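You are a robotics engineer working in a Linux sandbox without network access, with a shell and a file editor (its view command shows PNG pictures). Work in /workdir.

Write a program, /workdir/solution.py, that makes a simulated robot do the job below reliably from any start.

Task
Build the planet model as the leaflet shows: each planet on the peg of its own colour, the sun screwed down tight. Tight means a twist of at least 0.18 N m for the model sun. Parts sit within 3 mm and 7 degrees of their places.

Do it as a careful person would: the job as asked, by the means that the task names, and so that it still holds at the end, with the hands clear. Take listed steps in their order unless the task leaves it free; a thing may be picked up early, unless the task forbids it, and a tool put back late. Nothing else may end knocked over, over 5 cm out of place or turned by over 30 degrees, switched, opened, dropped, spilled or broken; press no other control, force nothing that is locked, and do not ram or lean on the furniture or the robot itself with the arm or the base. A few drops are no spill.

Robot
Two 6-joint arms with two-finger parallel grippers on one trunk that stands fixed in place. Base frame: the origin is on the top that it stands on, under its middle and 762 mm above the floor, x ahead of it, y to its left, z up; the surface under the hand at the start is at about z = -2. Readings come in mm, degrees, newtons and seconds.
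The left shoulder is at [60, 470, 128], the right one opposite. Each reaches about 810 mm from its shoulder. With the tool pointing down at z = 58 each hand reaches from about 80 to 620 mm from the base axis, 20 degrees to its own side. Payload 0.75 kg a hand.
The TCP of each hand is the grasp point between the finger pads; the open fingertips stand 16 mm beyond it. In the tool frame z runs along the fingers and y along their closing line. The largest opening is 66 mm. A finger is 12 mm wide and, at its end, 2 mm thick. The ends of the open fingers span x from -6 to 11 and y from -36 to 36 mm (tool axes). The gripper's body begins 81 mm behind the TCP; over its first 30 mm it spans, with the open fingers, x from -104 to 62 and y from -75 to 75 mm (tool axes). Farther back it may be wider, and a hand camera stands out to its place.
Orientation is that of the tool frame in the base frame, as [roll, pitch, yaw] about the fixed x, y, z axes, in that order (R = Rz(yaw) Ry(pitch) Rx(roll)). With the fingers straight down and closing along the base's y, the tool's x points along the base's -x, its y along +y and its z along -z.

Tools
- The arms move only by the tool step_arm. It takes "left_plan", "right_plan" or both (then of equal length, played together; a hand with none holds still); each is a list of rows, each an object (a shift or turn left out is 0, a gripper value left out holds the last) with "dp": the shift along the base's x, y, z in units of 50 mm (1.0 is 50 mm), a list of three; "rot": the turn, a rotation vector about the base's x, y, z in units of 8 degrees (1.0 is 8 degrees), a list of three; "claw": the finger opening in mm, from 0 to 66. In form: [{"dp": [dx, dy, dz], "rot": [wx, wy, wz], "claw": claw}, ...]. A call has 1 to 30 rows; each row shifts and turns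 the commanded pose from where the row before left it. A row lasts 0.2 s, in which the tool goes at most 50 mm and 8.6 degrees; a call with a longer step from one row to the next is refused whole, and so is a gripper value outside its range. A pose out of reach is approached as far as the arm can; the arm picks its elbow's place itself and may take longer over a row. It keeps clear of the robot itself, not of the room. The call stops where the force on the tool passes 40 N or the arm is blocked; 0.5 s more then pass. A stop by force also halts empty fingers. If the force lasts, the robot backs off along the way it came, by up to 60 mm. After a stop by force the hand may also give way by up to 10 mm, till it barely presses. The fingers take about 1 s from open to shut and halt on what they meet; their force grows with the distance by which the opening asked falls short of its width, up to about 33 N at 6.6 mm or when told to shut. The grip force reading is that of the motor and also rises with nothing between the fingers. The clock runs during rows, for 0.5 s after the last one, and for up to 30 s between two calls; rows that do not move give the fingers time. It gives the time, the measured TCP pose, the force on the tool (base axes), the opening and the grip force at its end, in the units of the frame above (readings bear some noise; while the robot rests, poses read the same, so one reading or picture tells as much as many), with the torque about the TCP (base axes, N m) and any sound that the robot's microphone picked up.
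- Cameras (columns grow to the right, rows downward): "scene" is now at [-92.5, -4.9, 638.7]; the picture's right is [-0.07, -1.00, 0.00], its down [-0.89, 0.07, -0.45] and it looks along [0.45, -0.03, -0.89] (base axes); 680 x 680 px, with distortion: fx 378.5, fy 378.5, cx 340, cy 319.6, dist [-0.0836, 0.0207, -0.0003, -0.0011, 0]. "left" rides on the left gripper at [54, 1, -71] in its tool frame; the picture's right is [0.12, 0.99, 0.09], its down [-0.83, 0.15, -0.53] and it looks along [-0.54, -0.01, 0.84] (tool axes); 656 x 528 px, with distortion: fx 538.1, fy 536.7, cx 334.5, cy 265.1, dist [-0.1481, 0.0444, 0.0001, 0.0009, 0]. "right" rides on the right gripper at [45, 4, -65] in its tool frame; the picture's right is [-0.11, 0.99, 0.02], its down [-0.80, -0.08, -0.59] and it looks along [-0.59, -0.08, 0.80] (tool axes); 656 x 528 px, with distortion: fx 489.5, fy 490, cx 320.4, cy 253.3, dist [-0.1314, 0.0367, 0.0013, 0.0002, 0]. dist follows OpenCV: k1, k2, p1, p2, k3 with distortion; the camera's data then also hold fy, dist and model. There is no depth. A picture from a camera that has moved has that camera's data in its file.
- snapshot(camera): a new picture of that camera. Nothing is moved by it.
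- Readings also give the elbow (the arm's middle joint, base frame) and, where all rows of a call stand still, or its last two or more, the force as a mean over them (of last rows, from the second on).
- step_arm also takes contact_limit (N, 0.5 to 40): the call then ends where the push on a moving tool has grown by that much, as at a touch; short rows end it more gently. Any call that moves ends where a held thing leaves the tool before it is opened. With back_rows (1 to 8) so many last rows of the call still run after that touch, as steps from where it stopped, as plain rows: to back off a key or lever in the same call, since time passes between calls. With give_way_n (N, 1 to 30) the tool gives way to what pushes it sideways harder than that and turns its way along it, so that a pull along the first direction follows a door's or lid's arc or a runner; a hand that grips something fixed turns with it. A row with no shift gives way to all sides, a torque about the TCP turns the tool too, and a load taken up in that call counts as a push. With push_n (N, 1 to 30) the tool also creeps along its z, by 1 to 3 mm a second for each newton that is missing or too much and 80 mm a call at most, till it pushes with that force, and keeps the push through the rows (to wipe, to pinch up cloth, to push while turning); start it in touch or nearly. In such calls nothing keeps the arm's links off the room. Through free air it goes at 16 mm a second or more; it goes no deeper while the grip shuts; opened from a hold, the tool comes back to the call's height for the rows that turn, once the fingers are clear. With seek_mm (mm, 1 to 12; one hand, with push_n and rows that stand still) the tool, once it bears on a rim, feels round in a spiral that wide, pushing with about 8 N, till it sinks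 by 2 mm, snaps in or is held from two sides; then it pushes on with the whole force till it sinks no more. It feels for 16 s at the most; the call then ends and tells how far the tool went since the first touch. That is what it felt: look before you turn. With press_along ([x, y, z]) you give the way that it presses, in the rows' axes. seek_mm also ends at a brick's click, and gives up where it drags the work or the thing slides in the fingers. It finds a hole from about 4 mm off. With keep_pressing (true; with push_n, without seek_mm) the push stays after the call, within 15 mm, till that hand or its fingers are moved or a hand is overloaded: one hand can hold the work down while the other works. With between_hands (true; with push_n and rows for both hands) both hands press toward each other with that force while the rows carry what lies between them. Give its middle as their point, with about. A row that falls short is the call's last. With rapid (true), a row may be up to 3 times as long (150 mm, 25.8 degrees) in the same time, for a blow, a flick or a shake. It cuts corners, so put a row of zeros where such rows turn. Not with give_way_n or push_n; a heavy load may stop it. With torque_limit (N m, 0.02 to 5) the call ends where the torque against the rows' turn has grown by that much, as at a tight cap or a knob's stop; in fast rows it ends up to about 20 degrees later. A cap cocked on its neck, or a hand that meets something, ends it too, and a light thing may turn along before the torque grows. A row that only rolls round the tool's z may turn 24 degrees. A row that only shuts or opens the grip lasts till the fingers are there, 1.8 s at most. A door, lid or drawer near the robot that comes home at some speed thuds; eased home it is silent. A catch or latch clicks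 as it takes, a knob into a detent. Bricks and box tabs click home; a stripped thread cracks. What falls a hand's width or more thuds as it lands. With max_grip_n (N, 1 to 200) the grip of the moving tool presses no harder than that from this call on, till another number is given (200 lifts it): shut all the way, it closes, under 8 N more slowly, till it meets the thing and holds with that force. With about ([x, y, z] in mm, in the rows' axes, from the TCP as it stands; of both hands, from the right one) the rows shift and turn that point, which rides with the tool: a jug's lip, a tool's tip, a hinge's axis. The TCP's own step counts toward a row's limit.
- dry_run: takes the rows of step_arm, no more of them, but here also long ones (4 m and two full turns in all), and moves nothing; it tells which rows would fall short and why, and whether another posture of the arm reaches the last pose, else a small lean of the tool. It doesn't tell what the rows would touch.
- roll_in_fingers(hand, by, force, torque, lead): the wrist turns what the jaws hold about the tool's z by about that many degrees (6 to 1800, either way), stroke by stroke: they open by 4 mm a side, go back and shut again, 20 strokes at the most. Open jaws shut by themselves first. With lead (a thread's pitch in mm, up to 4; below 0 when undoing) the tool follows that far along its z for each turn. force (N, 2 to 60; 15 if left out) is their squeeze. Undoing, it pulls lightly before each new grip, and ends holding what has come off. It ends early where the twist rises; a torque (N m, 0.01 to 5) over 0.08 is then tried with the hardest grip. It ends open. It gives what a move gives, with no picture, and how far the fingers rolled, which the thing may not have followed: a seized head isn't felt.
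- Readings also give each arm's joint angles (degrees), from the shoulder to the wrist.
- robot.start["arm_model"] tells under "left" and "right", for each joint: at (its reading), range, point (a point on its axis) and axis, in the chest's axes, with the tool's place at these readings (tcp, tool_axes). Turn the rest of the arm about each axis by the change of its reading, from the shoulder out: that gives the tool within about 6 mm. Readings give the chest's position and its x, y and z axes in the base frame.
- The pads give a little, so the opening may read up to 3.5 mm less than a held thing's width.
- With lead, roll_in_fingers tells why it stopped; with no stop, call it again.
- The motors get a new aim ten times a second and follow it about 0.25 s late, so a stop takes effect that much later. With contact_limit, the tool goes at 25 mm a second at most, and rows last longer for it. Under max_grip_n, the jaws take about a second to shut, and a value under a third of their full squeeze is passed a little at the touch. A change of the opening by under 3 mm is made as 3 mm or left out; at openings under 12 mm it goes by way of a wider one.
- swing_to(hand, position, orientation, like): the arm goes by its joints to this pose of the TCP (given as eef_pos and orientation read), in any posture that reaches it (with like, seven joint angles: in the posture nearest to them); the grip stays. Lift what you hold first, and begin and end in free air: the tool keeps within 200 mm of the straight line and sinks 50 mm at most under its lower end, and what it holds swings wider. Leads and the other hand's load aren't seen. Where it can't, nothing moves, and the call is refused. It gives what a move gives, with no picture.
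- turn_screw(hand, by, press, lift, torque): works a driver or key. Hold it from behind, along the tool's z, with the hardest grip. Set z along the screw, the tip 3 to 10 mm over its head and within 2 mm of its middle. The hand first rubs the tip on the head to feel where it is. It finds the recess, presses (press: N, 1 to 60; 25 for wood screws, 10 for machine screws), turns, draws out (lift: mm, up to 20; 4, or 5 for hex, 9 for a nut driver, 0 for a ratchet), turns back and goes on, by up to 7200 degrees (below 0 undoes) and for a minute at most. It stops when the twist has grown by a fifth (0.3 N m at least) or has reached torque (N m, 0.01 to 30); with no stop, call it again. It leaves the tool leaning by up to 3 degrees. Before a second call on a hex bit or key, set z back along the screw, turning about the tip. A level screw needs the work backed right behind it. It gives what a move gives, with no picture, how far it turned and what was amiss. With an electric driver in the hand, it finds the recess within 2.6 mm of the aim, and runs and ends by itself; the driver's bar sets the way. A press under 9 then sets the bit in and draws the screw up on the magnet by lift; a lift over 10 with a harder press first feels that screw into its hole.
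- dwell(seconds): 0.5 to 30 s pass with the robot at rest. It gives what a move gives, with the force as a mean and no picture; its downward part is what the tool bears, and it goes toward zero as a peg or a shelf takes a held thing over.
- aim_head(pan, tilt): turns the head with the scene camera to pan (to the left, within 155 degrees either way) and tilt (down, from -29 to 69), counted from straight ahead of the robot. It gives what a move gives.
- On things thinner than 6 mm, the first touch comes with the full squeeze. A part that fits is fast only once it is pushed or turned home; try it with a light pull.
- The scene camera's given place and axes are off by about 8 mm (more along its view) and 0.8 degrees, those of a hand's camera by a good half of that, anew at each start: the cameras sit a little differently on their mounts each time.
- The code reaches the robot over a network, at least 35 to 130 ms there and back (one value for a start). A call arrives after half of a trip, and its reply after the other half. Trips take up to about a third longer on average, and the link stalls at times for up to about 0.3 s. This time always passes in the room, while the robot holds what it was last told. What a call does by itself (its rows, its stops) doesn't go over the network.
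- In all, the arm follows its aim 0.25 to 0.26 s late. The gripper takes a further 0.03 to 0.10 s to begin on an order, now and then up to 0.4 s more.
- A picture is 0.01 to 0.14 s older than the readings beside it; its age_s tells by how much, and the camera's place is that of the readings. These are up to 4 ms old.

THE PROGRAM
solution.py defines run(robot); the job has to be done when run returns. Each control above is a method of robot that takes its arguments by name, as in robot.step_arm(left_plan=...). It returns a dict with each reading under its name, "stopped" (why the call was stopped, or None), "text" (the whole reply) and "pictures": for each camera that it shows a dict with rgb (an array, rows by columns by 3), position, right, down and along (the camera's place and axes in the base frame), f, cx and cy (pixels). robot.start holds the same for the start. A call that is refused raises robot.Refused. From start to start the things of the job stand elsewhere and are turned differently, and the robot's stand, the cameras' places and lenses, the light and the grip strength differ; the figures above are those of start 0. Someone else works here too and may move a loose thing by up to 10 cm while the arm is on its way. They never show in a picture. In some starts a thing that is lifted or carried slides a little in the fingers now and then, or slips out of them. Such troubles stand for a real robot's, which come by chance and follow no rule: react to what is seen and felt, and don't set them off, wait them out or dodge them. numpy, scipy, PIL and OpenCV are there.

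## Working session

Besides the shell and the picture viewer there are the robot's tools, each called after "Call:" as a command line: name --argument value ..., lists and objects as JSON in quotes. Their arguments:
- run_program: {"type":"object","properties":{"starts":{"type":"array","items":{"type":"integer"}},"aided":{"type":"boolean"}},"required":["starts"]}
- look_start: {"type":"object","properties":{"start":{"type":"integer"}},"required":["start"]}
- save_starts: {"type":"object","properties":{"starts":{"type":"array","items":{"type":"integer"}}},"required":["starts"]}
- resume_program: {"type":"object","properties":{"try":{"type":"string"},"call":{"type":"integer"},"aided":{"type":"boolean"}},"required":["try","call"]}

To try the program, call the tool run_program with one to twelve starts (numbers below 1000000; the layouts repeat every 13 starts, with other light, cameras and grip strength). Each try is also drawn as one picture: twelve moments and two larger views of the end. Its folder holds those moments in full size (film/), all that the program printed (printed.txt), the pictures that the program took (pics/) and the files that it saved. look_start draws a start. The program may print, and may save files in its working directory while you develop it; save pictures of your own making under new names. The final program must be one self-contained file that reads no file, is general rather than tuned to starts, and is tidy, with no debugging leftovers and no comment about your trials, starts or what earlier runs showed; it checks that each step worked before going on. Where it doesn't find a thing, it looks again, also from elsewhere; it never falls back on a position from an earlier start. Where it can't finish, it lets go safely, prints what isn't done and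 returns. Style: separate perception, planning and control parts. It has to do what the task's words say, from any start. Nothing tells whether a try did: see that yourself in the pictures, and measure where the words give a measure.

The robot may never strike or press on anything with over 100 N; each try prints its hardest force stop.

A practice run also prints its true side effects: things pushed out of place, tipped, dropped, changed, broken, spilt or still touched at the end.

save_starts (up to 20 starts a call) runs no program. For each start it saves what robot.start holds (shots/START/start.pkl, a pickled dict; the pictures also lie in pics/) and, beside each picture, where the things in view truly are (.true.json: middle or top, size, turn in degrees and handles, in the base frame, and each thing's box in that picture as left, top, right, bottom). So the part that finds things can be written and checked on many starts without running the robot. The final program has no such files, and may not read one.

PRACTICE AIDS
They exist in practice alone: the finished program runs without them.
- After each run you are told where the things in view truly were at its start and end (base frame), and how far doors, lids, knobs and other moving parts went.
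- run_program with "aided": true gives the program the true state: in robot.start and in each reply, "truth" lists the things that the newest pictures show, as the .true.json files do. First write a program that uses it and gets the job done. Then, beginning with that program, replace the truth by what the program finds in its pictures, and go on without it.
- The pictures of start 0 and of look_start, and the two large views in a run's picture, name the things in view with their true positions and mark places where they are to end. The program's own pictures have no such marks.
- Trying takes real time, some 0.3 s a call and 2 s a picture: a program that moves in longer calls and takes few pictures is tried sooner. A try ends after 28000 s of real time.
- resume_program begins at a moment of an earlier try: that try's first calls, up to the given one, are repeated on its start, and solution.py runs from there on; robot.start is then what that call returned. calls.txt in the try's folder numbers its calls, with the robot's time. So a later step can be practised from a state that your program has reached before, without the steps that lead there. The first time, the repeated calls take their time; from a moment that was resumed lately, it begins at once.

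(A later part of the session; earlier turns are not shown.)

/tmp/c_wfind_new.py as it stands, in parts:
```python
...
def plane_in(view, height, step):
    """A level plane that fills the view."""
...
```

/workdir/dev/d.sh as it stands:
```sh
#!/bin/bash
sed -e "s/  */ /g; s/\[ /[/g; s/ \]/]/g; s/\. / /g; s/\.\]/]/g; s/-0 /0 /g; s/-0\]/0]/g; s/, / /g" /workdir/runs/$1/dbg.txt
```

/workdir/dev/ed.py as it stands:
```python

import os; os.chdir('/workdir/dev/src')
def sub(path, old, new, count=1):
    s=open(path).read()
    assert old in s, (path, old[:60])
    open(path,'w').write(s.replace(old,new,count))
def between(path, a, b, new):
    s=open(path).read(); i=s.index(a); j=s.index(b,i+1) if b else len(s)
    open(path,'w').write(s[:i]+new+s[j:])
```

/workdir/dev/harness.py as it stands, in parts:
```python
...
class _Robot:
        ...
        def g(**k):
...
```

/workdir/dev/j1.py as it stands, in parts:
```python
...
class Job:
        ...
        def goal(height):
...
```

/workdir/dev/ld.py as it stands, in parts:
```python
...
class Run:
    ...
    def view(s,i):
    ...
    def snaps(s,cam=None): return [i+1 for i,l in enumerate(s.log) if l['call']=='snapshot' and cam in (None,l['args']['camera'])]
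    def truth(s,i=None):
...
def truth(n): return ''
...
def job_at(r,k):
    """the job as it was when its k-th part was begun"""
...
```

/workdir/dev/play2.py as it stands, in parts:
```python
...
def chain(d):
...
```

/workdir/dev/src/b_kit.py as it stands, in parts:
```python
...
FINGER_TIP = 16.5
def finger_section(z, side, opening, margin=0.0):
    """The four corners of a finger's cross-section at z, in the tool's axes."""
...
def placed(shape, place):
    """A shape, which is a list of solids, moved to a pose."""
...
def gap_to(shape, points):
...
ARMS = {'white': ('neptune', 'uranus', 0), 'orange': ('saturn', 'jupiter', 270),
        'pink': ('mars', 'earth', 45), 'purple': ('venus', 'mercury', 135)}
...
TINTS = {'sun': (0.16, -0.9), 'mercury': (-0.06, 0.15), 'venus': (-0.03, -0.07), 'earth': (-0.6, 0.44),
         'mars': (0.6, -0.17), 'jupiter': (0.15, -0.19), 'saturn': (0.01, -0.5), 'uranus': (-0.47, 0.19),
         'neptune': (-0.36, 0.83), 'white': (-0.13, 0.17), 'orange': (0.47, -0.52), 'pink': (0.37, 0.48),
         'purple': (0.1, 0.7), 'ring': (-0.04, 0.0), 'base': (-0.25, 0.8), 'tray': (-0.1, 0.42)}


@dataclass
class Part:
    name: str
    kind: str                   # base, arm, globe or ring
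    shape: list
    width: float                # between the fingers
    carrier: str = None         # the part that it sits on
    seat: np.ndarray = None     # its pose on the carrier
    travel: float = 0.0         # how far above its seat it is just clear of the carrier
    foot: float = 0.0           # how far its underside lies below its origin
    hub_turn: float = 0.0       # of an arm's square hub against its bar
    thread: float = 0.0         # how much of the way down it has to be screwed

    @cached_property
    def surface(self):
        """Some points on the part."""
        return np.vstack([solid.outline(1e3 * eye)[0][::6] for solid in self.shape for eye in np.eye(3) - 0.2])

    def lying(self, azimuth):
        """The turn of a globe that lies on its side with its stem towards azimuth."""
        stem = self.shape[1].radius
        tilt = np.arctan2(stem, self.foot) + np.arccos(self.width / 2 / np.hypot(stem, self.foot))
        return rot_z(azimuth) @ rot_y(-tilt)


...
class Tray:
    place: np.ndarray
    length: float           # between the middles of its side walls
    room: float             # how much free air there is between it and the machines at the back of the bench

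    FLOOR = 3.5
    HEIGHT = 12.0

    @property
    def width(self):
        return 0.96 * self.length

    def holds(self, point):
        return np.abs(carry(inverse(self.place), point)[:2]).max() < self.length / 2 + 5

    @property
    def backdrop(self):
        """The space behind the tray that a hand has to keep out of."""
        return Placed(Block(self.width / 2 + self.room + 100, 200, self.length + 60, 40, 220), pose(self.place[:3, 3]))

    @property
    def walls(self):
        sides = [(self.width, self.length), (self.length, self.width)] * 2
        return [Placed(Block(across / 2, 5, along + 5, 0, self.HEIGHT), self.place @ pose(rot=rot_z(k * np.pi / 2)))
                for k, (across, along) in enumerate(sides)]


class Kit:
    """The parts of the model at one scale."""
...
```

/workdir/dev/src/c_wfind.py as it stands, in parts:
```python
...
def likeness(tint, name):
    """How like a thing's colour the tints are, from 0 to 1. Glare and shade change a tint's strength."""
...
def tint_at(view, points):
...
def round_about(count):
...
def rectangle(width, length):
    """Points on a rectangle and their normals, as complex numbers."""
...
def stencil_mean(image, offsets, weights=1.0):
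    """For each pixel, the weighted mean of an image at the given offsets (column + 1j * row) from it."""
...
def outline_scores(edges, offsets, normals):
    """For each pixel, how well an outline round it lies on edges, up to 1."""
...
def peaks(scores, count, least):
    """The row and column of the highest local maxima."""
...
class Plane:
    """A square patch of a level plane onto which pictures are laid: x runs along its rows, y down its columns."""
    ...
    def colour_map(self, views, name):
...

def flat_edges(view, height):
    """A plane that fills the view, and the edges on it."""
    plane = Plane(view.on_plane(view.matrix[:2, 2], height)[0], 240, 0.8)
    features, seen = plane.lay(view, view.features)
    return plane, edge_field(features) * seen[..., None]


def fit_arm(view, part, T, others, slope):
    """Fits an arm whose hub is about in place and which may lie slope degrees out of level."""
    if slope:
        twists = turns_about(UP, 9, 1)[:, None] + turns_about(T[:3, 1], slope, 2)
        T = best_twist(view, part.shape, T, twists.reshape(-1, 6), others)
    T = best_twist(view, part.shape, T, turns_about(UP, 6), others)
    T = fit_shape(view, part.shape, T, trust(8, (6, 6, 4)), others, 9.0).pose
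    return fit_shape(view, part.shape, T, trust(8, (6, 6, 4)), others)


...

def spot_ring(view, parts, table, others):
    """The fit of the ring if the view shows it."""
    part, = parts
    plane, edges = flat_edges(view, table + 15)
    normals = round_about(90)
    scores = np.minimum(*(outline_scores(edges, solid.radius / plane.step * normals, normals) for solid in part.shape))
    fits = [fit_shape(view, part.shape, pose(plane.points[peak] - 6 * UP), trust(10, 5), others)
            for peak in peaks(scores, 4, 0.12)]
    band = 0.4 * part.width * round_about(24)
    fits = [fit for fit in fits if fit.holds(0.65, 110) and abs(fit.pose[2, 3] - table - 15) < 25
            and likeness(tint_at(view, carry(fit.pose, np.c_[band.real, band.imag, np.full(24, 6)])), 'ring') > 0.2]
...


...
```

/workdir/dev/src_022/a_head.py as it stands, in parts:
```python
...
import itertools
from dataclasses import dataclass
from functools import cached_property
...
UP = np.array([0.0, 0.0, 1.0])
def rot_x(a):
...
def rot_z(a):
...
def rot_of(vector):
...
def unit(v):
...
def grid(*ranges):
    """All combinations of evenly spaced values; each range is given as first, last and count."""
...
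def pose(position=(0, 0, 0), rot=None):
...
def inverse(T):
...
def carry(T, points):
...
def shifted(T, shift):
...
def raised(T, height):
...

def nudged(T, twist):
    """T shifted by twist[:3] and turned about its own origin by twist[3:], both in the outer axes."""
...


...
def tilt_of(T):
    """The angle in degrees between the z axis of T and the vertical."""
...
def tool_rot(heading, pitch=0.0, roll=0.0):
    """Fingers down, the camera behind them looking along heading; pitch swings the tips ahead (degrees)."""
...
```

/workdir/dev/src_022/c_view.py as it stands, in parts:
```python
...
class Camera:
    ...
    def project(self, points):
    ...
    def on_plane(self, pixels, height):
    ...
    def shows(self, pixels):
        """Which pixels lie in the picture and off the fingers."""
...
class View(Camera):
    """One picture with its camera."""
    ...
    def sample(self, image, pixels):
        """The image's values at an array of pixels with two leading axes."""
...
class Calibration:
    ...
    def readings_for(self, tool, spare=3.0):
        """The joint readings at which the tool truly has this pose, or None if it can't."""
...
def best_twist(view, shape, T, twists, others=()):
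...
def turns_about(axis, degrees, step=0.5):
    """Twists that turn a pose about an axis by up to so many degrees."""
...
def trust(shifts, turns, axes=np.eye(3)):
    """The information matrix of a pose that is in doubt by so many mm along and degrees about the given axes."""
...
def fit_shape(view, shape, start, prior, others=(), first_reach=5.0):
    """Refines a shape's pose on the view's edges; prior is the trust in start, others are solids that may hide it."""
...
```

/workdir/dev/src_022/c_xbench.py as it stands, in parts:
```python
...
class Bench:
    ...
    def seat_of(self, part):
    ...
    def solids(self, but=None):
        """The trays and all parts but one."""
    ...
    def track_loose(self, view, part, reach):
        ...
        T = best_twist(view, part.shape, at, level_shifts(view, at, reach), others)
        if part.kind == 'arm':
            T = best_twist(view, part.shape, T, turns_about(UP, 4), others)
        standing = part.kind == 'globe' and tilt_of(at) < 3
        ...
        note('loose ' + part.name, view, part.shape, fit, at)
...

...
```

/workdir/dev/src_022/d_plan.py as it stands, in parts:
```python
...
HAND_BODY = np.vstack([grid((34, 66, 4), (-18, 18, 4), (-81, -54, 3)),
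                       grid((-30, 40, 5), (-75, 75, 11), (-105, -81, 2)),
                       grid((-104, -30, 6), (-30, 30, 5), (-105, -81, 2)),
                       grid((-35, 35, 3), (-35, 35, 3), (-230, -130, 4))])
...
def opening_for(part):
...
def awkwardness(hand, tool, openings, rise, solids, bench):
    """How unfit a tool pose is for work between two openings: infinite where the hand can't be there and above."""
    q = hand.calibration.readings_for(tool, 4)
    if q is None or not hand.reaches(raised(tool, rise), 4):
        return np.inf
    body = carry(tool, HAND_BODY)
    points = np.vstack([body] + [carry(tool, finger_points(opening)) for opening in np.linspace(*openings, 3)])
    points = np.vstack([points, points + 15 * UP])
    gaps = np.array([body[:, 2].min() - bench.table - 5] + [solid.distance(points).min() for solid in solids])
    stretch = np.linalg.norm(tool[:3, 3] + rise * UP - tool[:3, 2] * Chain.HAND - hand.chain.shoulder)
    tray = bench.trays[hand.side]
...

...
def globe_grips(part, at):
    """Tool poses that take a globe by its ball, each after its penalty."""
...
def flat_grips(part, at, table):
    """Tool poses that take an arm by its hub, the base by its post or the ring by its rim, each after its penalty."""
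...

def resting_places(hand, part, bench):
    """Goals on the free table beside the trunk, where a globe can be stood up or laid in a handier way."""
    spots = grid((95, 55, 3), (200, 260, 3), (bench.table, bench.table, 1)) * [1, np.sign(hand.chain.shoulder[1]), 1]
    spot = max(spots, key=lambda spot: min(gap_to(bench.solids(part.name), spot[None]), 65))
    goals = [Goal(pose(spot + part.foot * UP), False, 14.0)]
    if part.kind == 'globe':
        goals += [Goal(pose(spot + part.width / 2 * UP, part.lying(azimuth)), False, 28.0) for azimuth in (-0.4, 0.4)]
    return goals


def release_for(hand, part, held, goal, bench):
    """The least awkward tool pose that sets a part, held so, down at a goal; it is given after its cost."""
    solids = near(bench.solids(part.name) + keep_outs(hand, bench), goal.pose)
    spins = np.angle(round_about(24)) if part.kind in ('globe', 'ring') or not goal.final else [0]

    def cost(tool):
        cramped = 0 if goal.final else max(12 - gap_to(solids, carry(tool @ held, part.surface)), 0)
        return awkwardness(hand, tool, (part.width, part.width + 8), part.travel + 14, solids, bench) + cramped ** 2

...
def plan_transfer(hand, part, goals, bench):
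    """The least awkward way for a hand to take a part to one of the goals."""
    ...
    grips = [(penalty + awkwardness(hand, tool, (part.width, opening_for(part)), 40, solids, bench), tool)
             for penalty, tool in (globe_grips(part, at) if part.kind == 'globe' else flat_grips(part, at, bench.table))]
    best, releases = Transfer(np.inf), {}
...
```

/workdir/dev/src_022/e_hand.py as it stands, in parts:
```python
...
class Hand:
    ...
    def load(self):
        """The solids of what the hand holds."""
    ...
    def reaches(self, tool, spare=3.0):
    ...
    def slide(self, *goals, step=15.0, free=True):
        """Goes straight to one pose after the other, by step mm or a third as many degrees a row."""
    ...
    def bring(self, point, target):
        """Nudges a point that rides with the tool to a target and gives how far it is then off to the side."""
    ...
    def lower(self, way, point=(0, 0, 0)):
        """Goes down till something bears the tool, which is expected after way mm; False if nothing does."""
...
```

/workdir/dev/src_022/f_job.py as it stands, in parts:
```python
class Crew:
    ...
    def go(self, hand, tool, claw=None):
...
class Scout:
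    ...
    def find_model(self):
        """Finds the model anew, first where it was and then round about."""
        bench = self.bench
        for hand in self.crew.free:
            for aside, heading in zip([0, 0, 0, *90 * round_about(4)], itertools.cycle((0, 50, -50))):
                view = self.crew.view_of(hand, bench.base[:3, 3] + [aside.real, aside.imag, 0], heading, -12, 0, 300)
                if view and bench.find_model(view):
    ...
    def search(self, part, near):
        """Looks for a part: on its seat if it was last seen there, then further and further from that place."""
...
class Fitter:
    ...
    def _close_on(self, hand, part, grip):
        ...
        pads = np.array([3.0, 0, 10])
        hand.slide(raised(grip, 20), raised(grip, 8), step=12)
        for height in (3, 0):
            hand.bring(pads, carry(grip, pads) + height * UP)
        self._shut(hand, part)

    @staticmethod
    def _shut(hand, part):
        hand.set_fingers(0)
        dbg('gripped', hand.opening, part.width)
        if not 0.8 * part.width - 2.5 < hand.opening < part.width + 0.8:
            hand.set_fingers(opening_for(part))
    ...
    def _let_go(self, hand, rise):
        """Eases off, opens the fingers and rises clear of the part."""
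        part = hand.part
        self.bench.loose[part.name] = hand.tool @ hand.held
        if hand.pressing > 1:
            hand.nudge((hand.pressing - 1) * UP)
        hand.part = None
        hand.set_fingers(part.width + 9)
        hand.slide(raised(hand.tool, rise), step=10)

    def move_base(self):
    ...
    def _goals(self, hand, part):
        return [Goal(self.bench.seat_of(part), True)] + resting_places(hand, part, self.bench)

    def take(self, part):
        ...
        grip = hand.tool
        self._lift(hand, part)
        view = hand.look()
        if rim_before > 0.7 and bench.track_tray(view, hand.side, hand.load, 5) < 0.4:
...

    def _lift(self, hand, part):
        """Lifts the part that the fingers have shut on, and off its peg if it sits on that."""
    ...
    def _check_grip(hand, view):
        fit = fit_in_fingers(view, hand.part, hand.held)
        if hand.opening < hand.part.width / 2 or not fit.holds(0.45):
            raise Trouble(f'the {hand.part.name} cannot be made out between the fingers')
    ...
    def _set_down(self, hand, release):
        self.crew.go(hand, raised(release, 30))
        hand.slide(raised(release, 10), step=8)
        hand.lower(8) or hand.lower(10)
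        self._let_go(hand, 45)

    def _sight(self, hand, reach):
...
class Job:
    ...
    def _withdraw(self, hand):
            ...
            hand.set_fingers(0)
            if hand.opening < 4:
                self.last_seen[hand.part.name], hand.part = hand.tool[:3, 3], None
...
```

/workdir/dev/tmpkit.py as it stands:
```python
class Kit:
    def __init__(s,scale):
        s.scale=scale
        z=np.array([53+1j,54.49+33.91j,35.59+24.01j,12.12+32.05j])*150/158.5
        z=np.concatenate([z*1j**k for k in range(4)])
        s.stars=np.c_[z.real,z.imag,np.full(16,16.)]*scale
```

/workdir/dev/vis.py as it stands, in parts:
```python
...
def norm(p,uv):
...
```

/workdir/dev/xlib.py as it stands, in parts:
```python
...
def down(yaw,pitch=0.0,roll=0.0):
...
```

Call:
resume_program --try "022_start75" --call 62 --aided true

```text
start 75: the program ran to its end; ended at 300 s after 101 calls; force stops 0; side effects: none; picture: runs/024_start75/film.png
truly, at the start (base frame, mm): star base middle [331.0, -76.0, 31.0], turned -117.0 degrees; white orbit arm middle [234.0, 205.0, 17.0], turned 93.0 degrees; orange orbit arm middle [288.0, 227.0, 17.0], turned -81.0 degrees; pink orbit arm middle [353.0, 217.0, 17.0], turned -80.0 degrees; purple orbit arm middle [402.0, 239.0, 17.0], turned 93.0 degrees; planet mercury middle [244.0, -458.0, 11.0], turned -78.0 degrees; planet venus middle [322.0, -415.0, 12.0], turned -150.0 degrees; planet earth middle [318.0, -297.0, 13.0], turned -68.0 degrees; planet mars middle [383.0, -331.0, 12.0], turned 38.0 degrees; planet jupiter middle [329.0, -374.0, 20.0], turned 78.0 degrees; planet saturn middle [257.0, -366.0, 17.0], turned 36.0 degrees; planet uranus middle [223.0, -326.0, 15.0], turned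 34.0 degrees; planet neptune middle [387.0, -268.0, 15.0], turned 97.0 degrees; planet ring middle [409.0, 127.0, 11.0], turned -78.0 degrees; model sun middle [387.0, -399.0, 30.0], turned -52.0 degrees; parts tray middle [319.0, 210.0, 2.0], turned -87.0 degrees
truly, at the end (base frame, mm): star base middle [208.0, -20.0, 31.0], turned -132.0 degrees; white orbit arm middle [27.0, 60.0, 3.0], turned -22.0 degrees; orange orbit arm middle [376.0, 22.0, 11.0], turned 101.0 degrees; pink orbit arm middle [340.0, 242.0, 17.0], turned -85.0 degrees; purple orbit arm middle [120.0, 311.0, 3.0], turned 115.0 degrees; planet mercury middle [244.0, -458.0, 11.0], turned -78.0 degrees; planet venus middle [322.0, -415.0, 12.0], turned -150.0 degrees; planet earth middle [318.0, -297.0, 13.0], turned -68.0 degrees; planet mars middle [383.0, -331.0, 12.0], turned 38.0 degrees; planet jupiter middle [329.0, -374.0, 20.0], turned 78.0 degrees; planet saturn middle [257.0, -366.0, 17.0], turned 36.0 degrees; planet uranus middle [223.0, -326.0, 15.0], turned 34.0 degrees; planet neptune middle [387.0, -268.0, 15.0], turned 97.0 degrees; planet ring middle [409.0, 127.0, 11.0], turned -78.0 degrees; model sun middle [387.0, -399.0, 30.0], turned -52.0 degrees; blunt pencil middle [296.0, 425.0, -4.0], turned 93.0 degrees
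Not done: white, orange, pink, purple, sun, mercury, venus, earth, mars, jupiter, saturn, uranus, neptune, ring.
```

```bash
cd /workdir; dev/d.sh 024_start75 | grep -E "DROP|LIES|TROUBLE|ROBOT|END|Error"
```

```text
[11] DROP white [-85 120 np.int64(60)] 125.6
[15] ROBOT step_arm ['heard: thud']
[26] LIES <white [27 60 3] y-22 t90>
[36] DROP orange [-75 120 np.int64(170)] 114.8
[40] ROBOT step_arm ['heard: thud']
[51] LIES <orange [376 22 11] y101 t6>
[61] DROP pink [-85 120 np.int64(170)] 115.06
[75] LIES <pink [340 242 17] y-85 t0>
[85] DROP purple [-85 120 np.int64(190)] 124.68
[100] LIES <purple [120 311 3] y115 t0>
[101] END 300.4 real 178 cpu 10
```

```bash
cd /workdir; cat > /tmp/e.py <<'E'
exec(open('/workdir/dev/ed.py').read())
sub('a_head.py','from dataclasses import dataclass','from dataclasses import dataclass, replace')
sub('a_head.py','''def nudged(T, twist):''','''def drawn_up(tool, way):
    """A tool pose moved as straight up as keeps what lies between the fingers clear of both."""
    return shifted(tool, way * unit(UP - tool[2, 1] * tool[:3, 1]))


def nudged(T, twist):''')
sub('b_kit.py','# base, arm, globe or ring','# base, arm, globe or ring; bar for an arm that is taken by its bar')
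sub('b_kit.py','''    def lying(self, azimuth):''','''    @property
    def least_width(self):
        return (0.5 if self.kind == 'bar' else 0.8) * self.width

    def by_bar(self):
        """An arm as it is handled while it lies on its side or back."""
        return replace(self, kind='bar', width=2 * np.linalg.norm(self.shape[1].half[1:]))

    def lying(self, azimuth):''')
sub('d_plan.py','''    q = hand.calibration.readings_for(tool, 4)
    if q is None or not hand.reaches(raised(tool, rise), 4):
        return np.inf
    body = carry(tool, HAND_BODY)
''','''    body = carry(tool, HAND_BODY)
    q = hand.calibration.readings_for(tool, 4) if body[:, 2].min() > bench.table else None
    if q is None or not hand.reaches(raised(tool, rise), 4):
        return np.inf
''')
sub('d_plan.py','''@dataclass
class Goal:''','''def bar_grips(part, at):
    """Tool poses that take an overturned arm by its bar, about square to its faces, each after its penalty."""
    floor = carry(at, part.surface)[:, 2].min()
    tips = np.vstack([finger_section(FINGER_TIP, side, opening_for(part)) for side in (-1, 1)])
    far, short = (boss.centre[0] for boss in part.shape[4::2])
    spots = [np.array([x, 0, part.shape[1].place[2, 3]]) for x in (-28, 28, 52) if short + 19 < x < far - 19]
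    for spot, face, askew in itertools.product(spots, range(0, 360, 90), range(-14, 15, 7)):
        for heading, pitch in itertools.product((0, 180), (-12, 0, 15, 30)):
            rot = rot_x(np.radians(face + askew)) @ tool_rot(heading, pitch)
            tool = at @ pose(spot - rot @ [3.5, 0, FINGER_TIP - 3.5], rot)
            scrape = max(floor + 1 - carry(tool, tips)[:, 2].min(), 0)
            if tool[2, 2] < -0.55:
                yield (askew / 8) ** 2 + (pitch / 20) ** 2 + (spot[0] / 40) ** 2 + scrape ** 2, tool


def grips_for(part, at, table):
    if part.kind == 'bar':
        return bar_grips(part, at)
    return globe_grips(part, at) if part.kind == 'globe' else flat_grips(part, at, table)


@dataclass
class Goal:''')
sub('d_plan.py',"(globe_grips(part, at) if part.kind == 'globe' else flat_grips(part, at, bench.table))]","grips_for(part, at, bench.table)]")
between('d_plan.py','def resting_places','def release_for','''def resting_places(hand, part, bench):
    """Goals on the free table beside the trunk, where a part can be set upright or laid in a handier way.

    An arm that is set down less than 60 degrees out of level tips onto its underside.
    """
    spots = grid((95, 55, 3), (200, 260, 3), (bench.table, bench.table, 1)) * [1, np.sign(hand.chain.shoulder[1]), 1]
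    spot = max(spots, key=lambda spot: min(gap_to(bench.solids(part.name), spot[None]), 65))
    goals = [Goal(pose(spot + part.foot * UP), False, 14.0)]
    if part.kind == 'globe':
        goals += [Goal(pose(spot + part.width / 2 * UP, part.lying(azimuth)), False, 28.0) for azimuth in (-0.4, 0.4)]
    if part.kind == 'bar':
        for (roll, penalty), side in itertools.product({43: 15, 50: 16, 57: 20, 90: 32, 140: 32}.items(), (-1, 1)):
            rot = rot_x(np.radians(side * roll))
            goals.append(Goal(pose(spot - np.min(part.surface @ rot[2]) * UP, rot), False, penalty))
    return goals


''')
sub('c_xbench.py','''        if part.kind == 'arm':
            T = best_twist(view, part.shape, T, turns_about(UP, 4), others)''','''        if part.name in ARMS:
            T = best_twist(view, part.shape, T, turns_about(UP, 4), others)''')
sub('f_job.py','''        hand.slide(raised(grip, 20), raised(grip, 8), step=12)
        for height in (3, 0):
            hand.bring(pads, carry(grip, pads) + height * UP)
''','''        hand.slide(drawn_up(grip, 20), drawn_up(grip, 8), step=12)
        for height in (3, 0):
            hand.bring(pads, carry(drawn_up(grip, height), pads))
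''')
sub('f_job.py','0.8 * part.width - 2.5 <','part.least_width - 2.5 <')
sub('f_job.py','hand.slide(raised(hand.tool, rise), step=10)','hand.slide(drawn_up(hand.tool, rise), step=10)')
sub('f_job.py','''        return [Goal(self.bench.seat_of(part), True)] + resting_places(hand, part, self.bench)
''','''        seats = [] if part.kind == 'bar' else [Goal(self.bench.seat_of(part), True)]
        return seats + resting_places(hand, part, self.bench)
''')
sub('f_job.py','''        bench = self.bench
        transfer = min((plan''','''        bench = self.bench
        if part.kind == 'arm' and tilt_of(bench.loose[part.name]) > 50:
            part = part.by_bar()
        transfer = min((plan''')
sub('f_job.py','''        self._lift(hand, part)
''','''        self._lift(hand, part, held)
''')
between('f_job.py','    def _lift(self','    @staticmethod\n    def _check_grip','''    def _lift(self, hand, part, planned):
        """Lifts the part that the fingers have centred and shut on, and off its peg if it sits on that."""
        off_seat = self.bench.off_seat(part)[:3, 3]
        threaded = np.linalg.norm(off_seat[:2]) < 6
        hand.part, hand.held = part, inverse(hand.tool) @ self.bench.loose.pop(part.name)
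        hand.held[1, 3] = planned[1, 3]
        hand.slide(raised(hand.tool, max(30, threaded * (part.travel - off_seat[2] + 8))), step=8, free=not threaded)

''')
sub('f_job.py','hand.opening < hand.part.width / 2 or','hand.opening < 0.6 * hand.part.least_width or')
sub('f_job.py','''        self.crew.go(hand, raised(release, 30))
        hand.slide(raised(release, 10), step=8)
        hand.lower(8) or hand.lower(10)
        self._let_go(hand, 45)
''','''        part = hand.part
        self.crew.go(hand, raised(release, 30))
        hand.slide(raised(release, 10), step=8)
        hand.lower(8) or hand.lower(10)
        self._let_go(hand, 45)
        if part.kind == 'bar':
            self.scout.search(self.bench.kit.parts[part.name], self.bench.loose.pop(part.name)[:3, 3])
''')
sub('f_job.py','if hand.opening < 4:','if hand.opening < 3.5:')
E
python /tmp/e.py
cat > dev/t_flip.py <<'E'
exec(open('/workdir/dev/ld.py').read())
import sys
r=Run('022_start75')
for k,name,roll in eval(sys.argv[1]):
  j=job_at(r,k); b=j.bench; part=b.kit.parts[name].by_bar()
  for spot in ((95,200),(360,20),(260,200)):
    s=f'{name} {roll} {spot}: '; t=time.time()
    for yaw in range(0,360,45):
        rot=rot_z(np.radians(yaw))@rot_x(np.radians(roll))
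        b.loose[name]=pose([*spot,b.table-np.min(part.surface@rot[2])],rot)
        tr=min((plan_transfer(h,part,j.fitter._goals(h,part),b) for h in j.crew.hands),key=lambda t:t.cost)
        s+=f'| y{yaw} '+(f'{tr.hand.side[0]} c{tr.cost:.0f} g{tilt_of(tr.goal.pose):.0f} ' if tr.hand else 'none ')
    print(s,round(time.time()-t),flush=True)
E
export OMP_NUM_THREADS=1 OPENBLAS_NUM_THREADS=1; timeout 550 python dev/t_flip.py "[(0,'white',136),(0,'white',90)]" > /tmp/o1 & timeout 550 python dev/t_flip.py "[(2,'pink',148),(3,'purple',148)]" > /tmp/o2; wait; cat /tmp/o1 /tmp/o2
```

```text
white 136 (95, 200): | y0 l c18 g43 | y45 l c18 g43 | y90 l c18 g43 | y135 l c19 g43 | y180 l c25 g43 | y225 l c19 g43 | y270 l c18 g43 | y315 l c18 g43  48
white 136 (360, 20): | y0 r c19 g43 | y45 r c22 g50 | y90 r c32 g50 | y135 l c26 g50 | y180 l c20 g50 | y225 r c20 g50 | y270 l c18 g43 | y315 r c20 g50  44
white 136 (260, 200): | y0 l c19 g50 | y45 l c18 g43 | y90 l c19 g50 | y135 l c19 g50 | y180 l c21 g50 | y225 l c23 g50 | y270 l c19 g43 | y315 r c17 g43  37
white 90 (95, 200): | y0 l c17 g43 | y45 l c17 g43 | y90 l c16 g43 | y135 l c16 g43 | y180 l c16 g43 | y225 l c16 g43 | y270 l c16 g43 | y315 l c17 g43  16
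white 90 (360, 20): | y0 r c17 g43 | y45 r c17 g43 | y90 l c17 g43 | y135 l c16 g43 | y180 l c16 g43 | y225 l c16 g43 | y270 l c16 g43 | y315 l c17 g43  20
white 90 (260, 200): | y0 l c17 g43 | y45 l c17 g43 | y90 l c17 g43 | y135 l c16 g43 | y180 l c16 g43 | y225 l c17 g43 | y270 l c16 g43 | y315 l c17 g43  14
pink 148 (95, 200): | y0 l c19 g50 | y45 l c19 g50 | y90 l c22 g50 | y135 l c22 g50 | y180 l c32 g50 | y225 l c21 g50 | y270 l c19 g50 | y315 l c19 g50  66
pink 148 (360, 20): | y0 r c21 g50 | y45 r c25 g50 | y90 r c33 g140 | y135 r c33 g140 | y180 l c22 g50 | y225 l c30 g57 | y270 l c26 g57 | y315 l c33 g140  80
pink 148 (260, 200): | y0 l c19 g50 | y45 l c19 g50 | y90 l c19 g50 | y135 l c20 g50 | y180 l c23 g50 | y225 l c30 g50 | y270 l c22 g50 | y315 l c22 g50  66
purple 148 (95, 200): | y0 l c19 g50 | y45 l c20 g50 | y90 l c22 g50 | y135 l c22 g50 | y180 l c32 g50 | y225 l c21 g50 | y270 l c19 g50 | y315 l c21 g50  45
purple 148 (360, 20): | y0 r c29 g57 | y45 l c34 g140 | y90 l c33 g140 | y135 l c34 g140 | y180 l c22 g50 | y225 l c32 g57 | y270 l c37 g140 | y315 r c34 g57  53
purple 148 (260, 200): | y0 l c19 g50 | y45 l c19 g50 | y90 l c19 g50 | y135 l c21 g50 | y180 l c25 g50 | y225 l c34 g140 | y270 l c22 g50 | y315 l c22 g50  42
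```

```bash
cd /workdir; cat > /tmp/v.py <<'E'
exec(open('/workdir/dev/ld.py').read())
D=pickle.load(open('/tmp/armviews.pkl','rb'))
from collections import defaultdict
S=defaultdict(list); ims=[]
for k,d in enumerate(D):
    v=View(d['pic'],*d['view']); kit=Kit(d['scale'])
    for n,(tw,s) in d['old'].items():
        part=kit.parts[n]; T=pose(tw[:3],rot_of(tw[3:]/57))
        if k in (33,34): T=T@pose([0,0,11.5],rot_x(np.pi))
        T=fit_shape(v,part.shape,T,trust(8,6),[],8.0).pose
        side=np.sign(carry(inverse(T),v.eye)[2])
        for boss,pl in zip(part.shape[4::2],ARMS[n]):
            disc=np.outer([0.15,0.35,0.55],round_about(12)).ravel()*boss.radius
            P=carry(T,boss.centre+np.c_[disc.real,disc.imag,np.full(len(disc),side*boss.half)])
            px=v.project(P)
            if not v.shows(px).all(): continue
            e=np.linalg.norm(v.sample(v.edges,px[None])[0],axis=1).mean()
            f=v.sample(v.features,px[None])[0]
            rim=0.75*boss.radius*round_about(16)
            t=tint_at(v,carry(T,boss.centre+np.c_[rim.real,rim.imag,np.full(16,side*boss.half)]))
            S[pl,side].append([e,np.linalg.norm(f.std(0)),*t,likeness(t,pl)])
for k,a in S.items():
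    a=np.array(a); print(k,len(a),'min',a.min(0),'med',np.median(a,0),'max',a.max(0),TINTS[k[0]])
E
python /tmp/v.py
```

```text
('neptune', np.float64(1.0)) 26 min [ 0.86 30.16 -0.61  0.65  0.78] med [ 0.93 36.17 -0.4   0.99  0.98] max [ 0.95 49.38 -0.3   1.13  1.  ] (-0.36, 0.83)
('saturn', np.float64(1.0)) 24 min [ 0.68  8.08 -0.04 -0.65  0.96] med [ 0.73 10.81  0.   -0.49  0.99] max [ 0.8  13.36  0.04 -0.39  1.  ] (0.01, -0.5)
('jupiter', np.float64(1.0)) 23 min [ 0.64  6.97  0.13 -0.31  0.79] med [ 0.72  8.42  0.17 -0.21  0.97] max [ 0.79 13.03  0.25 -0.12  1.  ] (0.15, -0.19)
('mars', np.float64(1.0)) 28 min [ 0.68  6.38  0.56 -0.48  0.33] med [ 0.77 12.38  0.68 -0.2   0.87] max [ 0.83 15.61  0.82  0.08  1.  ] (0.6, -0.17)
('earth', np.float64(1.0)) 27 min [ 0.83 12.55 -0.83 -0.64  0.  ] med [ 0.87 16.31 -0.68 -0.43  0.  ] max [ 0.91 21.12 -0.56 -0.34  0.01] (-0.6, 0.44)
('venus', np.float64(1.0)) 30 min [ 0.79 10.57 -0.08 -0.1   0.74] med [ 0.84 12.7  -0.05 -0.06  0.96] max [ 0.89 15.86 -0.02  0.01  1.  ] (-0.03, -0.07)
('mercury', np.float64(1.0)) 31 min [ 0.79 10.84 -0.1   0.12  0.93] med [ 0.88 15.15 -0.07  0.16  0.99] max [ 0.91 20.53 -0.04  0.2   1.  ] (-0.06, 0.15)
('uranus', np.float64(1.0)) 25 min [ 0.87 19.81 -0.69  0.13  0.76] med [ 0.91 25.91 -0.6   0.2   0.99] max [ 0.93 34.11 -0.46  0.25  1.  ] (-0.47, 0.19)
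('mars', np.float64(-1.0)) 2 min [ 0.12  0.83  0.51 -0.11  0.7 ] med [ 0.36  1.96  0.55 -0.05  0.83] max [0.59 3.1  0.58 0.01 0.96] (0.6, -0.17)
('earth', np.float64(-1.0)) 2 min [ 0.19  1.51 -0.6  -0.27  0.01] med [ 0.2   1.53 -0.59 -0.26  0.02] max [ 0.21  1.54 -0.59 -0.25  0.02] (-0.6, 0.44)
```

```bash
cd /workdir; cat > /tmp/e.py <<'E'
exec(open('/workdir/dev/ed.py').read())
between('c_wfind.py','def fit_arm','def spot_ring','''def fit_arm(view, part, T, others, searches):
    """Fits an arm after trying each set of twists in turn on its rough pose."""
    for twists in searches:
        T = best_twist(view, part.shape, T, twists, others)
    T = fit_shape(view, part.shape, T, trust(8, (6, 6, 4)), others, 9.0).pose
    return fit_shape(view, part.shape, T, trust(8, (6, 6, 4)), others)


def ends_agree(view, part, T):
    """Whether an arm's ends show that this pose is neither half a turn round nor upside down.

    The colours tell the two ends apart; the underside of each is plain and its top has a peg.
    """
    facing = unit(carry(inverse(T), view.eye))[2]
    disc = np.outer([0.75, 0.55, 0.35, 0.15], round_about(16)).ravel()
    tints, contrasts = [], []
    for boss in part.shape[4::2]:
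        face = np.c_[disc.real, disc.imag, 0 * disc.real] * boss.radius + np.clip(2 * facing, -1, 1) * boss.half * UP
        points = carry(T, boss.centre + face)
        tints.append(tint_at(view, points[:16]))
        contrasts.append(np.linalg.norm(view.sample(view.features, view.project(points[16:])[None])[0].std(axis=0)))
    own = np.array([TINTS[planet] for planet in ARMS[part.name][:2]])
    right_way_up = abs(facing) < 0.5 or (np.mean(contrasts) > 5) == (facing > 0)
    return right_way_up and np.max(tints) < 9 and (tints[0] - tints[1]) @ (own[0] - own[1]) > 0


def likeliest_arm(view, part, fits):
    return max((fit for fit in fits if fit.holds(0.48, 150) and ends_agree(view, part, fit.pose)),
               key=lambda fit: fit.support, default=None)


def spot_arms(view, parts, table, others):
    """The fits of the upright orbit arms that the view shows whole. Such an arm is told by its square hub."""
    top = parts[0].shape[0].half[2] * 2
    plane, edges = flat_edges(view, table + 10 + top)
    side = parts[0].width / plane.step
    offsets, normals = map(np.concatenate, zip(rectangle(side, side), rectangle(0.36 * side, 0.36 * side)))
    turns = round_about(60)[:15]
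    scores = np.array([outline_scores(edges, offsets * turn, normals * turn) for turn in turns])
    found = {}
    for part in parts:
        colour = stencil_mean(plane.colour_map([view], part.name), 0.37 * side * round_about(24))
        fits = []
        for (row, column), quarter in itertools.product(peaks(scores.max(axis=0) * colour, 3, 0.1), range(4)):
            yaw = np.angle(turns[scores[:, row, column].argmax()]) - part.hub_turn + quarter * np.pi / 2
            T = pose(plane.points[row, column] - top * UP, rot_z(yaw))
            slopes = (turns_about(UP, 9, 1)[:, None] + turns_about(T[:3, 1], 26, 2)).reshape(-1, 6)
            fits += [fit_arm(view, part, T, others, [*first, turns_about(UP, 6)]) for first in ([], [slopes])]
        found[part.name] = likeliest_arm(view, part, fits)
    return {name: fit for name, fit in found.items() if fit}


def spot_fallen_arm(view, part, table, others):
    """The fit of an arm on whichever side it lies, or None. It is told by its bar, a stripe of its colour."""
    plane, bar = plane_in(view, table + 13, 2), part.shape[1]
    colour = plane.colour_map([view], part.name)
    colour *= colour > plane.colour_map([view], 'tray')
    stripes = cv2.GaussianBlur(colour, (0, 0), 1) - cv2.GaussianBlur(colour, (0, 0), 7)
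    line, turns = np.linspace(-1, 1, 60) * (bar.half[0] - 6) / plane.step, round_about(120)[:60]
    scores = np.array([stencil_mean(stripes, line * turn) for turn in turns])
    fits = []
    for (row, column), way in itertools.product(peaks(scores.max(axis=0), 2, 0.2), (1, -1)):
        frame = pose(plane.points[row, column], rot_z(np.angle(way * turns[scores[:, row, column].argmax()])))
        sight, still = unit(frame[:3, 3] - view.eye), np.zeros(3)
        across = unit(np.cross(sight, frame[:3, 0]))
        onto = grid((-5, 5, 13), (-0.06, 0.06, 13)) @ [np.r_[across, still], np.r_[still, sight]]
        along = (grid((-9, 9, 15), (-28, 14, 7), (-0.44, 0.44, 11))
                 @ [np.r_[frame[:3, 0], still], np.r_[sight, still], np.r_[still, across]])
        for roll in np.angle(round_about(8)):
            T = frame @ pose(rot=rot_x(roll)) @ inverse(bar.place)
            fits.append(fit_arm(view, part, T, others, [onto, along, onto / 2]))
    dbg('fallen', fits)
    return likeliest_arm(view, part, fits)


''')
sub('c_wfind.py','''def flat_edges(view, height):
    """A plane that fills the view, and the edges on it."""
    plane = Plane(view.on_plane(view.matrix[:2, 2], height)[0], 240, 0.8)
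''','''def plane_in(view, height, step):
    return Plane(view.on_plane(view.matrix[:2, 2], height)[0], 240, step)


def flat_edges(view, height):
    """A plane that fills the view, and the edges on it."""
    plane = plane_in(view, height, 0.8)
''')
E
python /tmp/e.py
cat > dev/t_arm3.py <<'E'
exec(open('/workdir/dev/ld.py').read())
import sys,re
L=[]
def dbg(*a): L.append(a)
def test(tag,v,kit,table,trays,names,T):
    walls=[w for tr in trays.values() for w in Tray(tr[0],tr[1],34).walls]
    for n in names:
        part=kit.parts[n]; t=time.time(); tr=T.get(n)
        up=spot_arms(v,[part],table,walls).get(n); f=spot_fallen_arm(v,part,table,walls)
        s=f"{tag} {n} true t{tr and tr['tilt']} |"
        def err(f): return np.linalg.norm((carry(f.pose,[part.shape[1].place[0,3],0,10])-tr['centre'])[:2]) if tr else -1
        s+=f" up {up.support:.2f} t{tilt_of(up.pose):.0f} e{err(up):.0f}" if up else " up -"
        if f:
            rival=max([g.support for g in L[-1][1] if g.count>150 and g.pose[:3,2]@f.pose[:3,2]<0.9 and ends_agree(v,part,g.pose)],default=0)
            pcs=[fit_shape(v,[part.shape[k]],f.pose,trust(.01,.01),walls+placed([part.shape[1]],f.pose)) for k in (0,4,6)]
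            s+=f" | any {f.support:.2f}/{rival:.2f} n{f.count} t{tilt_of(f.pose):.0f} e{err(f):.0f} z{f.pose[2,3]-table:.0f} "+' '.join(f'{p.support:.1f}' for p in pcs)
            if tr and (err(f)>20 or abs(tilt_of(f.pose)-tr['tilt'])>15): s+=' WRONG'
        print(s,flush=True)
if sys.argv[1]=='D':
    D=pickle.load(open('/tmp/armviews.pkl','rb'))
    for k in eval(sys.argv[2]):
        d=D[k]; test(k,View(d['pic'],*d['view']),Kit(d['scale']),d['table'],d['trays'],ARMS,d['truth'])
else:
    r=Run(sys.argv[1]); S=Run(sys.argv[2]).notes['states'][0]
    for i,n in re.findall(r'\[(\d+)\] LIES <(\w+)',open(r.dir+'/dbg.txt').read()):
        for k in [s for s in r.snaps() if s<=int(i)][-5:]:
            test(k,r.view(k),Kit(S['scale']),S['table'],S['trays'],[n],{n:r.truth(int(i))[n+' orbit arm']})
E
export OMP_NUM_THREADS=1 OPENBLAS_NUM_THREADS=1; python dev/t_arm3.py D "[1,5,9,10,11,24,28,29,30,33,34,37]" > /tmp/o1 & (python dev/t_arm3.py 023_start75 022_start75;python dev/t_arm3.py 024_start75 022_start75) > /tmp/o2; wait; cat /tmp/o1 /tmp/o2
```

```text
1 white true t4 | up 0.71 t4 e14 | any 0.72/0.35 n353 t4 e14 z11 0.8 1.0 0.8
1 orange true t0 | up -
1 pink true t0 | up 0.68 t1 e16 | any 0.68/0.29 n265 t1 e16 z12 0.7 0.8 0.7
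1 purple true t0 | up 0.70 t1 e16 | any 0.70/0.51 n322 t1 e16 z12 0.8 0.7 0.6
5 white true t0 | up - | any 0.58/0.24 n242 t62 e318 z35 0.7 0.0 0.5 WRONG
5 orange true t0 | up -
5 pink true t0 | up 0.67 t2 e6 | any 0.67/0.38 n319 t2 e6 z11 0.8 0.8 0.9
5 purple true t0 | up 0.71 t1 e6 | any 0.71/0.59 n321 t1 e6 z12 0.7 0.7 0.8
9 white true t0 | up -
9 orange true t0 | up 0.63 t2 e23 | any 0.62/0.46 n347 t2 e23 z13 0.6 0.9 0.7 WRONG
9 pink true t0 | up 0.71 t2 e25 | any 0.72/0.18 n331 t2 e25 z12 0.7 0.9 0.8 WRONG
9 purple true t0 | up 0.65 t1 e25 | any 0.66/0.26 n321 t1 e25 z13 0.7 0.6 0.4 WRONG
10 white true t0 | up -
10 orange true t0 | up -
10 pink true t0 | up -
10 purple true t0 | up 0.68 t1 e25 | any 0.70/0.37 n315 t1 e25 z13 0.8 0.7 0.8 WRONG
11 white true t0 | up -
11 orange true t0 | up 0.65 t0 e23 | any 0.65/0.50 n336 t0 e23 z13 0.7 0.7 0.5 WRONG
11 pink true t0 | up 0.67 t0 e25 | any 0.68/0.43 n325 t0 e25 z12 0.8 0.7 0.7 WRONG
11 purple true t0 | up -
24 white true t0 | up 0.60 t0 e6 | any 0.61/0.34 n238 t78 e359 z3 0.7 0.6 0.2 WRONG
24 orange true t0 | up 0.61 t3 e6 | any 0.61/0.28 n335 t3 e6 z10 0.6 0.9 0.7
24 pink true t0 | up 0.56 t4 e7 | any 0.55/0.25 n324 t4 e7 z9 0.7 0.8 0.7
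24 purple true t0 | up 0.61 t1 e7 | any 0.60/0.47 n319 t1 e7 z11 0.7 0.6 0.5
28 white true t0 | up 0.72 t1 e13 | any 0.71/0.35 n340 t1 e13 z16 0.8 0.8 0.8
28 orange true t0 | up -
28 pink true t0 | up -
28 purple true t0 | up -
29 white true t0 | up -
29 orange true t0 | up -
29 pink true t0 | up -
29 purple true t0 | up 0.63 t2 e16 | any 0.63/0.35 n328 t2 e16 z12 0.7 0.5 0.7
30 white true t0 | up -
30 orange true t0 | up -
30 pink true t0 | up -
30 purple true t0 | up 0.66 t1 e15 | any 0.66/0.28 n328 t1 e15 z12 0.7 0.6 0.6
33 white true t0 | up - | any 0.58/0.28 n324 t1 e8 z20 0.4 0.9 0.7
33 orange true t0 | up - | any 0.60/0.46 n280 t4 e8 z33 0.7 1.0 0.8
33 pink true t138 | up - | any 0.68/0.30 n275 t141 e8 z17 0.8 0.9 0.7
33 purple true t0 | up -
34 white true t0 | up - | any 0.48/0.45 n220 t70 e197 z1 0.4 0.2 0.5 WRONG
34 orange true t0 | up - | any 0.57/0.47 n336 t0 e9 z30 0.3 0.8 0.6
34 pink true t180 | up -
34 purple true t0 | up -
37 white true t0 | up 0.73 t2 e22
37 orange true t0 | up 0.63 t3 e23 | any 0.63/0.28 n335 t3 e23 z11 0.8 0.7 0.8 WRONG
37 pink true t0 | up 0.59 t2 e24 | any 0.60/0.21 n323 t2 e24 z11 0.6 0.8 0.8 WRONG
37 purple true t0 | up 0.64 t2 e25 | any 0.65/0.42 n322 t2 e25 z12 0.7 0.6 0.6 WRONG
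18 white true t0 | up - | any 0.65/0.33 n337 t2 e18 z-2 0.7 0.7 0.8
20 white true t0 | up 0.64 t3 e18 | any 0.64/0.35 n335 t3 e18 z-2 0.8 0.7 0.7
22 white true t0 | up 0.68 t0 e19 | any 0.61/0.34 n322 t126 e174 z0 0.7 0.4 0.6 WRONG
24 white true t0 | up -
26 white true t0 | up -
43 orange true t132 | up -
45 orange true t132 | up -
47 orange true t132 | up -
49 orange true t132 | up -
51 orange true t132 | up -
73 purple true t0 | up 0.52 t5 e24 | any 0.55/0.24 n311 t6 e24 z-2 0.7 0.7 0.8 WRONG
75 purple true t0 | up -
77 purple true t0 | up 0.56 t2 e24 | any 0.58/0.00 n326 t1 e24 z-3 0.7 0.4 0.6 WRONG
79 purple true t0 | up -
81 purple true t0 | up -
18 white true t90 | up -
20 white true t90 | up - | any 0.58/0.46 n327 t91 e15 z10 0.7 0.4 0.6
22 white true t90 | up - | any 0.55/0.50 n320 t126 e117 z-28 0.7 0.1 0.7 WRONG
24 white true t90 | up - | any 0.68/0.54 n221 t90 e194 z27 0.6 0.3 0.2 WRONG
26 white true t90 | up - | any 0.66/0.36 n326 t91 e16 z10 0.8 0.4 0.7
43 orange true t6 | up 0.59 t6 e19 | any 0.60/0.37 n351 t6 e19 z5 0.6 0.6 0.6
45 orange true t6 | up 0.66 t6 e19 | any 0.65/0.33 n336 t6 e19 z6 0.7 0.8 0.7
47 orange true t6 | up 0.64 t6 e19 | any 0.65/0.52 n352 t6 e19 z6 0.7 0.8 0.3
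49 orange true t6 | up 0.64 t6 e19 | any 0.64/0.43 n351 t6 e19 z6 0.7 0.8 0.3
51 orange true t6 | up 0.77 t6 e19 | any 0.77/0.29 n295 t6 e19 z6 0.7 0.8 0.8
67 pink true t0 | up -
69 pink true t0 | up 0.59 t3 e24 | any 0.58/0.25 n324 t3 e24 z11 0.6 0.9 0.7 WRONG
71 pink true t0 | up 0.64 t2 e25 | any 0.72/0.66 n261 t90 e94 z-44 0.8 0.6 0.7 WRONG
73 pink true t0 | up 0.69 t1 e24 | any 0.70/0.69 n255 t91 e94 z-29 0.7 0.6 0.7 WRONG
75 pink true t0 | up 0.70 t2 e24 | any 0.70/0.33 n320 t2 e24 z11 0.8 0.9 0.7 WRONG
92 purple true t0 | up 0.66 t2 e25 | any 0.67/0.34 n343 t2 e25 z-5 0.6 0.9 0.6 WRONG
94 purple true t0 | up 0.65 t1 e24 | any 0.65/0.33 n323 t1 e24 z-3 0.7 0.7 0.6 WRONG
96 purple true t0 | up 0.53 t3 e24 | any 0.52/0.34 n313 t3 e24 z-5 0.6 0.5 0.4 WRONG
98 purple true t0 | up 0.64 t0 e25 | any 0.65/0.29 n311 t0 e25 z-2 0.7 0.7 0.5 WRONG
100 purple true t0 | up 0.72 t1 e24 | any 0.72/0.27 n318 t1 e24 z-2 0.8 0.7 0.7 WRONG
```

```bash
cd /workdir; cat > /tmp/e.py <<'E'
exec(open('/workdir/dev/ed.py').read())
between('c_wfind.py','def ends_agree','def spot_arms','''def ends_agree(view, part, T):
    """Whether an arm's ends suit a pose: each has its planet's colour, a peg on top and a plain underside."""
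    facing = unit(carry(inverse(T), view.eye))[2]
    disc = np.outer([0.75, 0.55, 0.35, 0.15], round_about(16)).ravel()
    tints, contrasts = [], []
    for boss in part.shape[4::2]:
        face = np.c_[disc.real, disc.imag, 0 * disc.real] * boss.radius + np.clip(2 * facing, -1, 1) * boss.half * UP
        points = carry(T, boss.centre + face)
        tints.append(tint_at(view, points[:16]))
        contrasts.append(np.linalg.norm(view.sample(view.features, view.project(points[16:])[None])[0].std(axis=0)))
    names = ['land' if planet == 'earth' else planet for planet in ARMS[part.name][:2]]
    right_way_round = (tints[0] - tints[1]) @ np.subtract(*map(TINTS.get, names)) > 0
    right_way_up = abs(facing) < 0.5 or (np.mean(contrasts) > 5) == (facing > 0)
    return right_way_round and right_way_up and min(map(likeness, tints, names)) > 0.15


def likeliest_arm(view, part, fits, table):
    return max((fit for fit in fits if fit.holds(0.48, 150) and ends_agree(view, part, fit.pose)
                and carry(fit.pose, part.surface)[:, 2].min() > table - 12),
               key=lambda fit: fit.support, default=None)


''')
sub('c_wfind.py','likeliest_arm(view, part, fits)','likeliest_arm(view, part, fits, table)',2)
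sub('b_kit.py',"""'tray': (-0.1, 0.42)}""","""'tray': (-0.1, 0.42),
         'land': (-0.66, -0.39)}""")
E
python /tmp/e.py; sed -i 's/err(f)>20/err(f)>32/' dev/t_arm3.py
export OMP_NUM_THREADS=1 OPENBLAS_NUM_THREADS=1; python dev/t_arm3.py D "range(0,24)" > /tmp/o1 & (python dev/t_arm3.py D "range(24,39)"; python dev/t_arm3.py 023_start75 022_start75;python dev/t_arm3.py 024_start75 022_start75) > /tmp/o2; wait; cat /tmp/o1 /tmp/o2 > /tmp/o; echo both $(grep -c "up 0.*any" /tmp/o); grep -E "WRONG" /tmp/o; echo; grep "up 0" /tmp/o | grep -v any; echo;  grep "up - | any" /tmp/o
```

```text
both 118
5 white true t0 | up - | any 0.58/0.24 n242 t62 e318 z35 0.7 0.0 0.5 WRONG
14 white true t0 | up 0.66 t0 e9 | any 0.52/0.24 n333 t124 e161 z20 0.4 0.2 0.5 WRONG

4 white true t0 | up 0.77 t1 e6
4 orange true t0 | up 0.72 t2 e6
6 white true t0 | up 0.72 t0 e10
7 white true t0 | up 0.66 t0 e23
8 white true t0 | up 0.73 t1 e23
12 white true t0 | up 0.69 t0 e2
15 white true t0 | up 0.71 t1 e16
16 white true t0 | up 0.73 t1 e16
22 white true t0 | up 0.70 t0 e22
23 white true t4 | up 0.67 t5 e9
24 white true t0 | up 0.60 t0 e6
25 white true t0 | up 0.68 t1 e10
26 white true t0 | up 0.64 t0 e21
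27 white true t4 | up 0.68 t4 e15
31 white true t0 | up 0.69 t1 e3
36 white true t0 | up 0.67 t1 e6
37 white true t0 | up 0.73 t2 e22
38 white true t4 | up 0.64 t4 e13
22 white true t0 | up 0.68 t0 e19

5 white true t0 | up - | any 0.58/0.24 n242 t62 e318 z35 0.7 0.0 0.5 WRONG
8 orange true t0 | up - | any 0.76/0.36 n341 t2 e23 z12 0.8 0.9 0.8
15 orange true t0 | up - | any 0.76/0.30 n327 t1 e17 z11 0.8 0.9 0.8
17 orange true t0 | up - | any 0.78/0.37 n299 t1 e17 z11 0.8 0.8 0.8
18 orange true t0 | up - | any 0.67/0.38 n346 t2 e17 z11 0.7 0.9 0.8
33 white true t0 | up - | any 0.58/0.28 n324 t1 e8 z20 0.4 0.9 0.7
33 orange true t0 | up - | any 0.60/0.31 n280 t4 e8 z33 0.7 1.0 0.8
33 pink true t138 | up - | any 0.68/0.19 n275 t141 e8 z17 0.8 0.9 0.7
34 orange true t0 | up - | any 0.57/0.33 n336 t0 e9 z30 0.3 0.8 0.6
18 white true t0 | up - | any 0.65/0.33 n337 t2 e18 z-2 0.7 0.7 0.8
20 white true t90 | up - | any 0.58/0.46 n327 t91 e15 z10 0.7 0.4 0.6
26 white true t90 | up - | any 0.66/0.00 n326 t91 e16 z10 0.8 0.4 0.7
```

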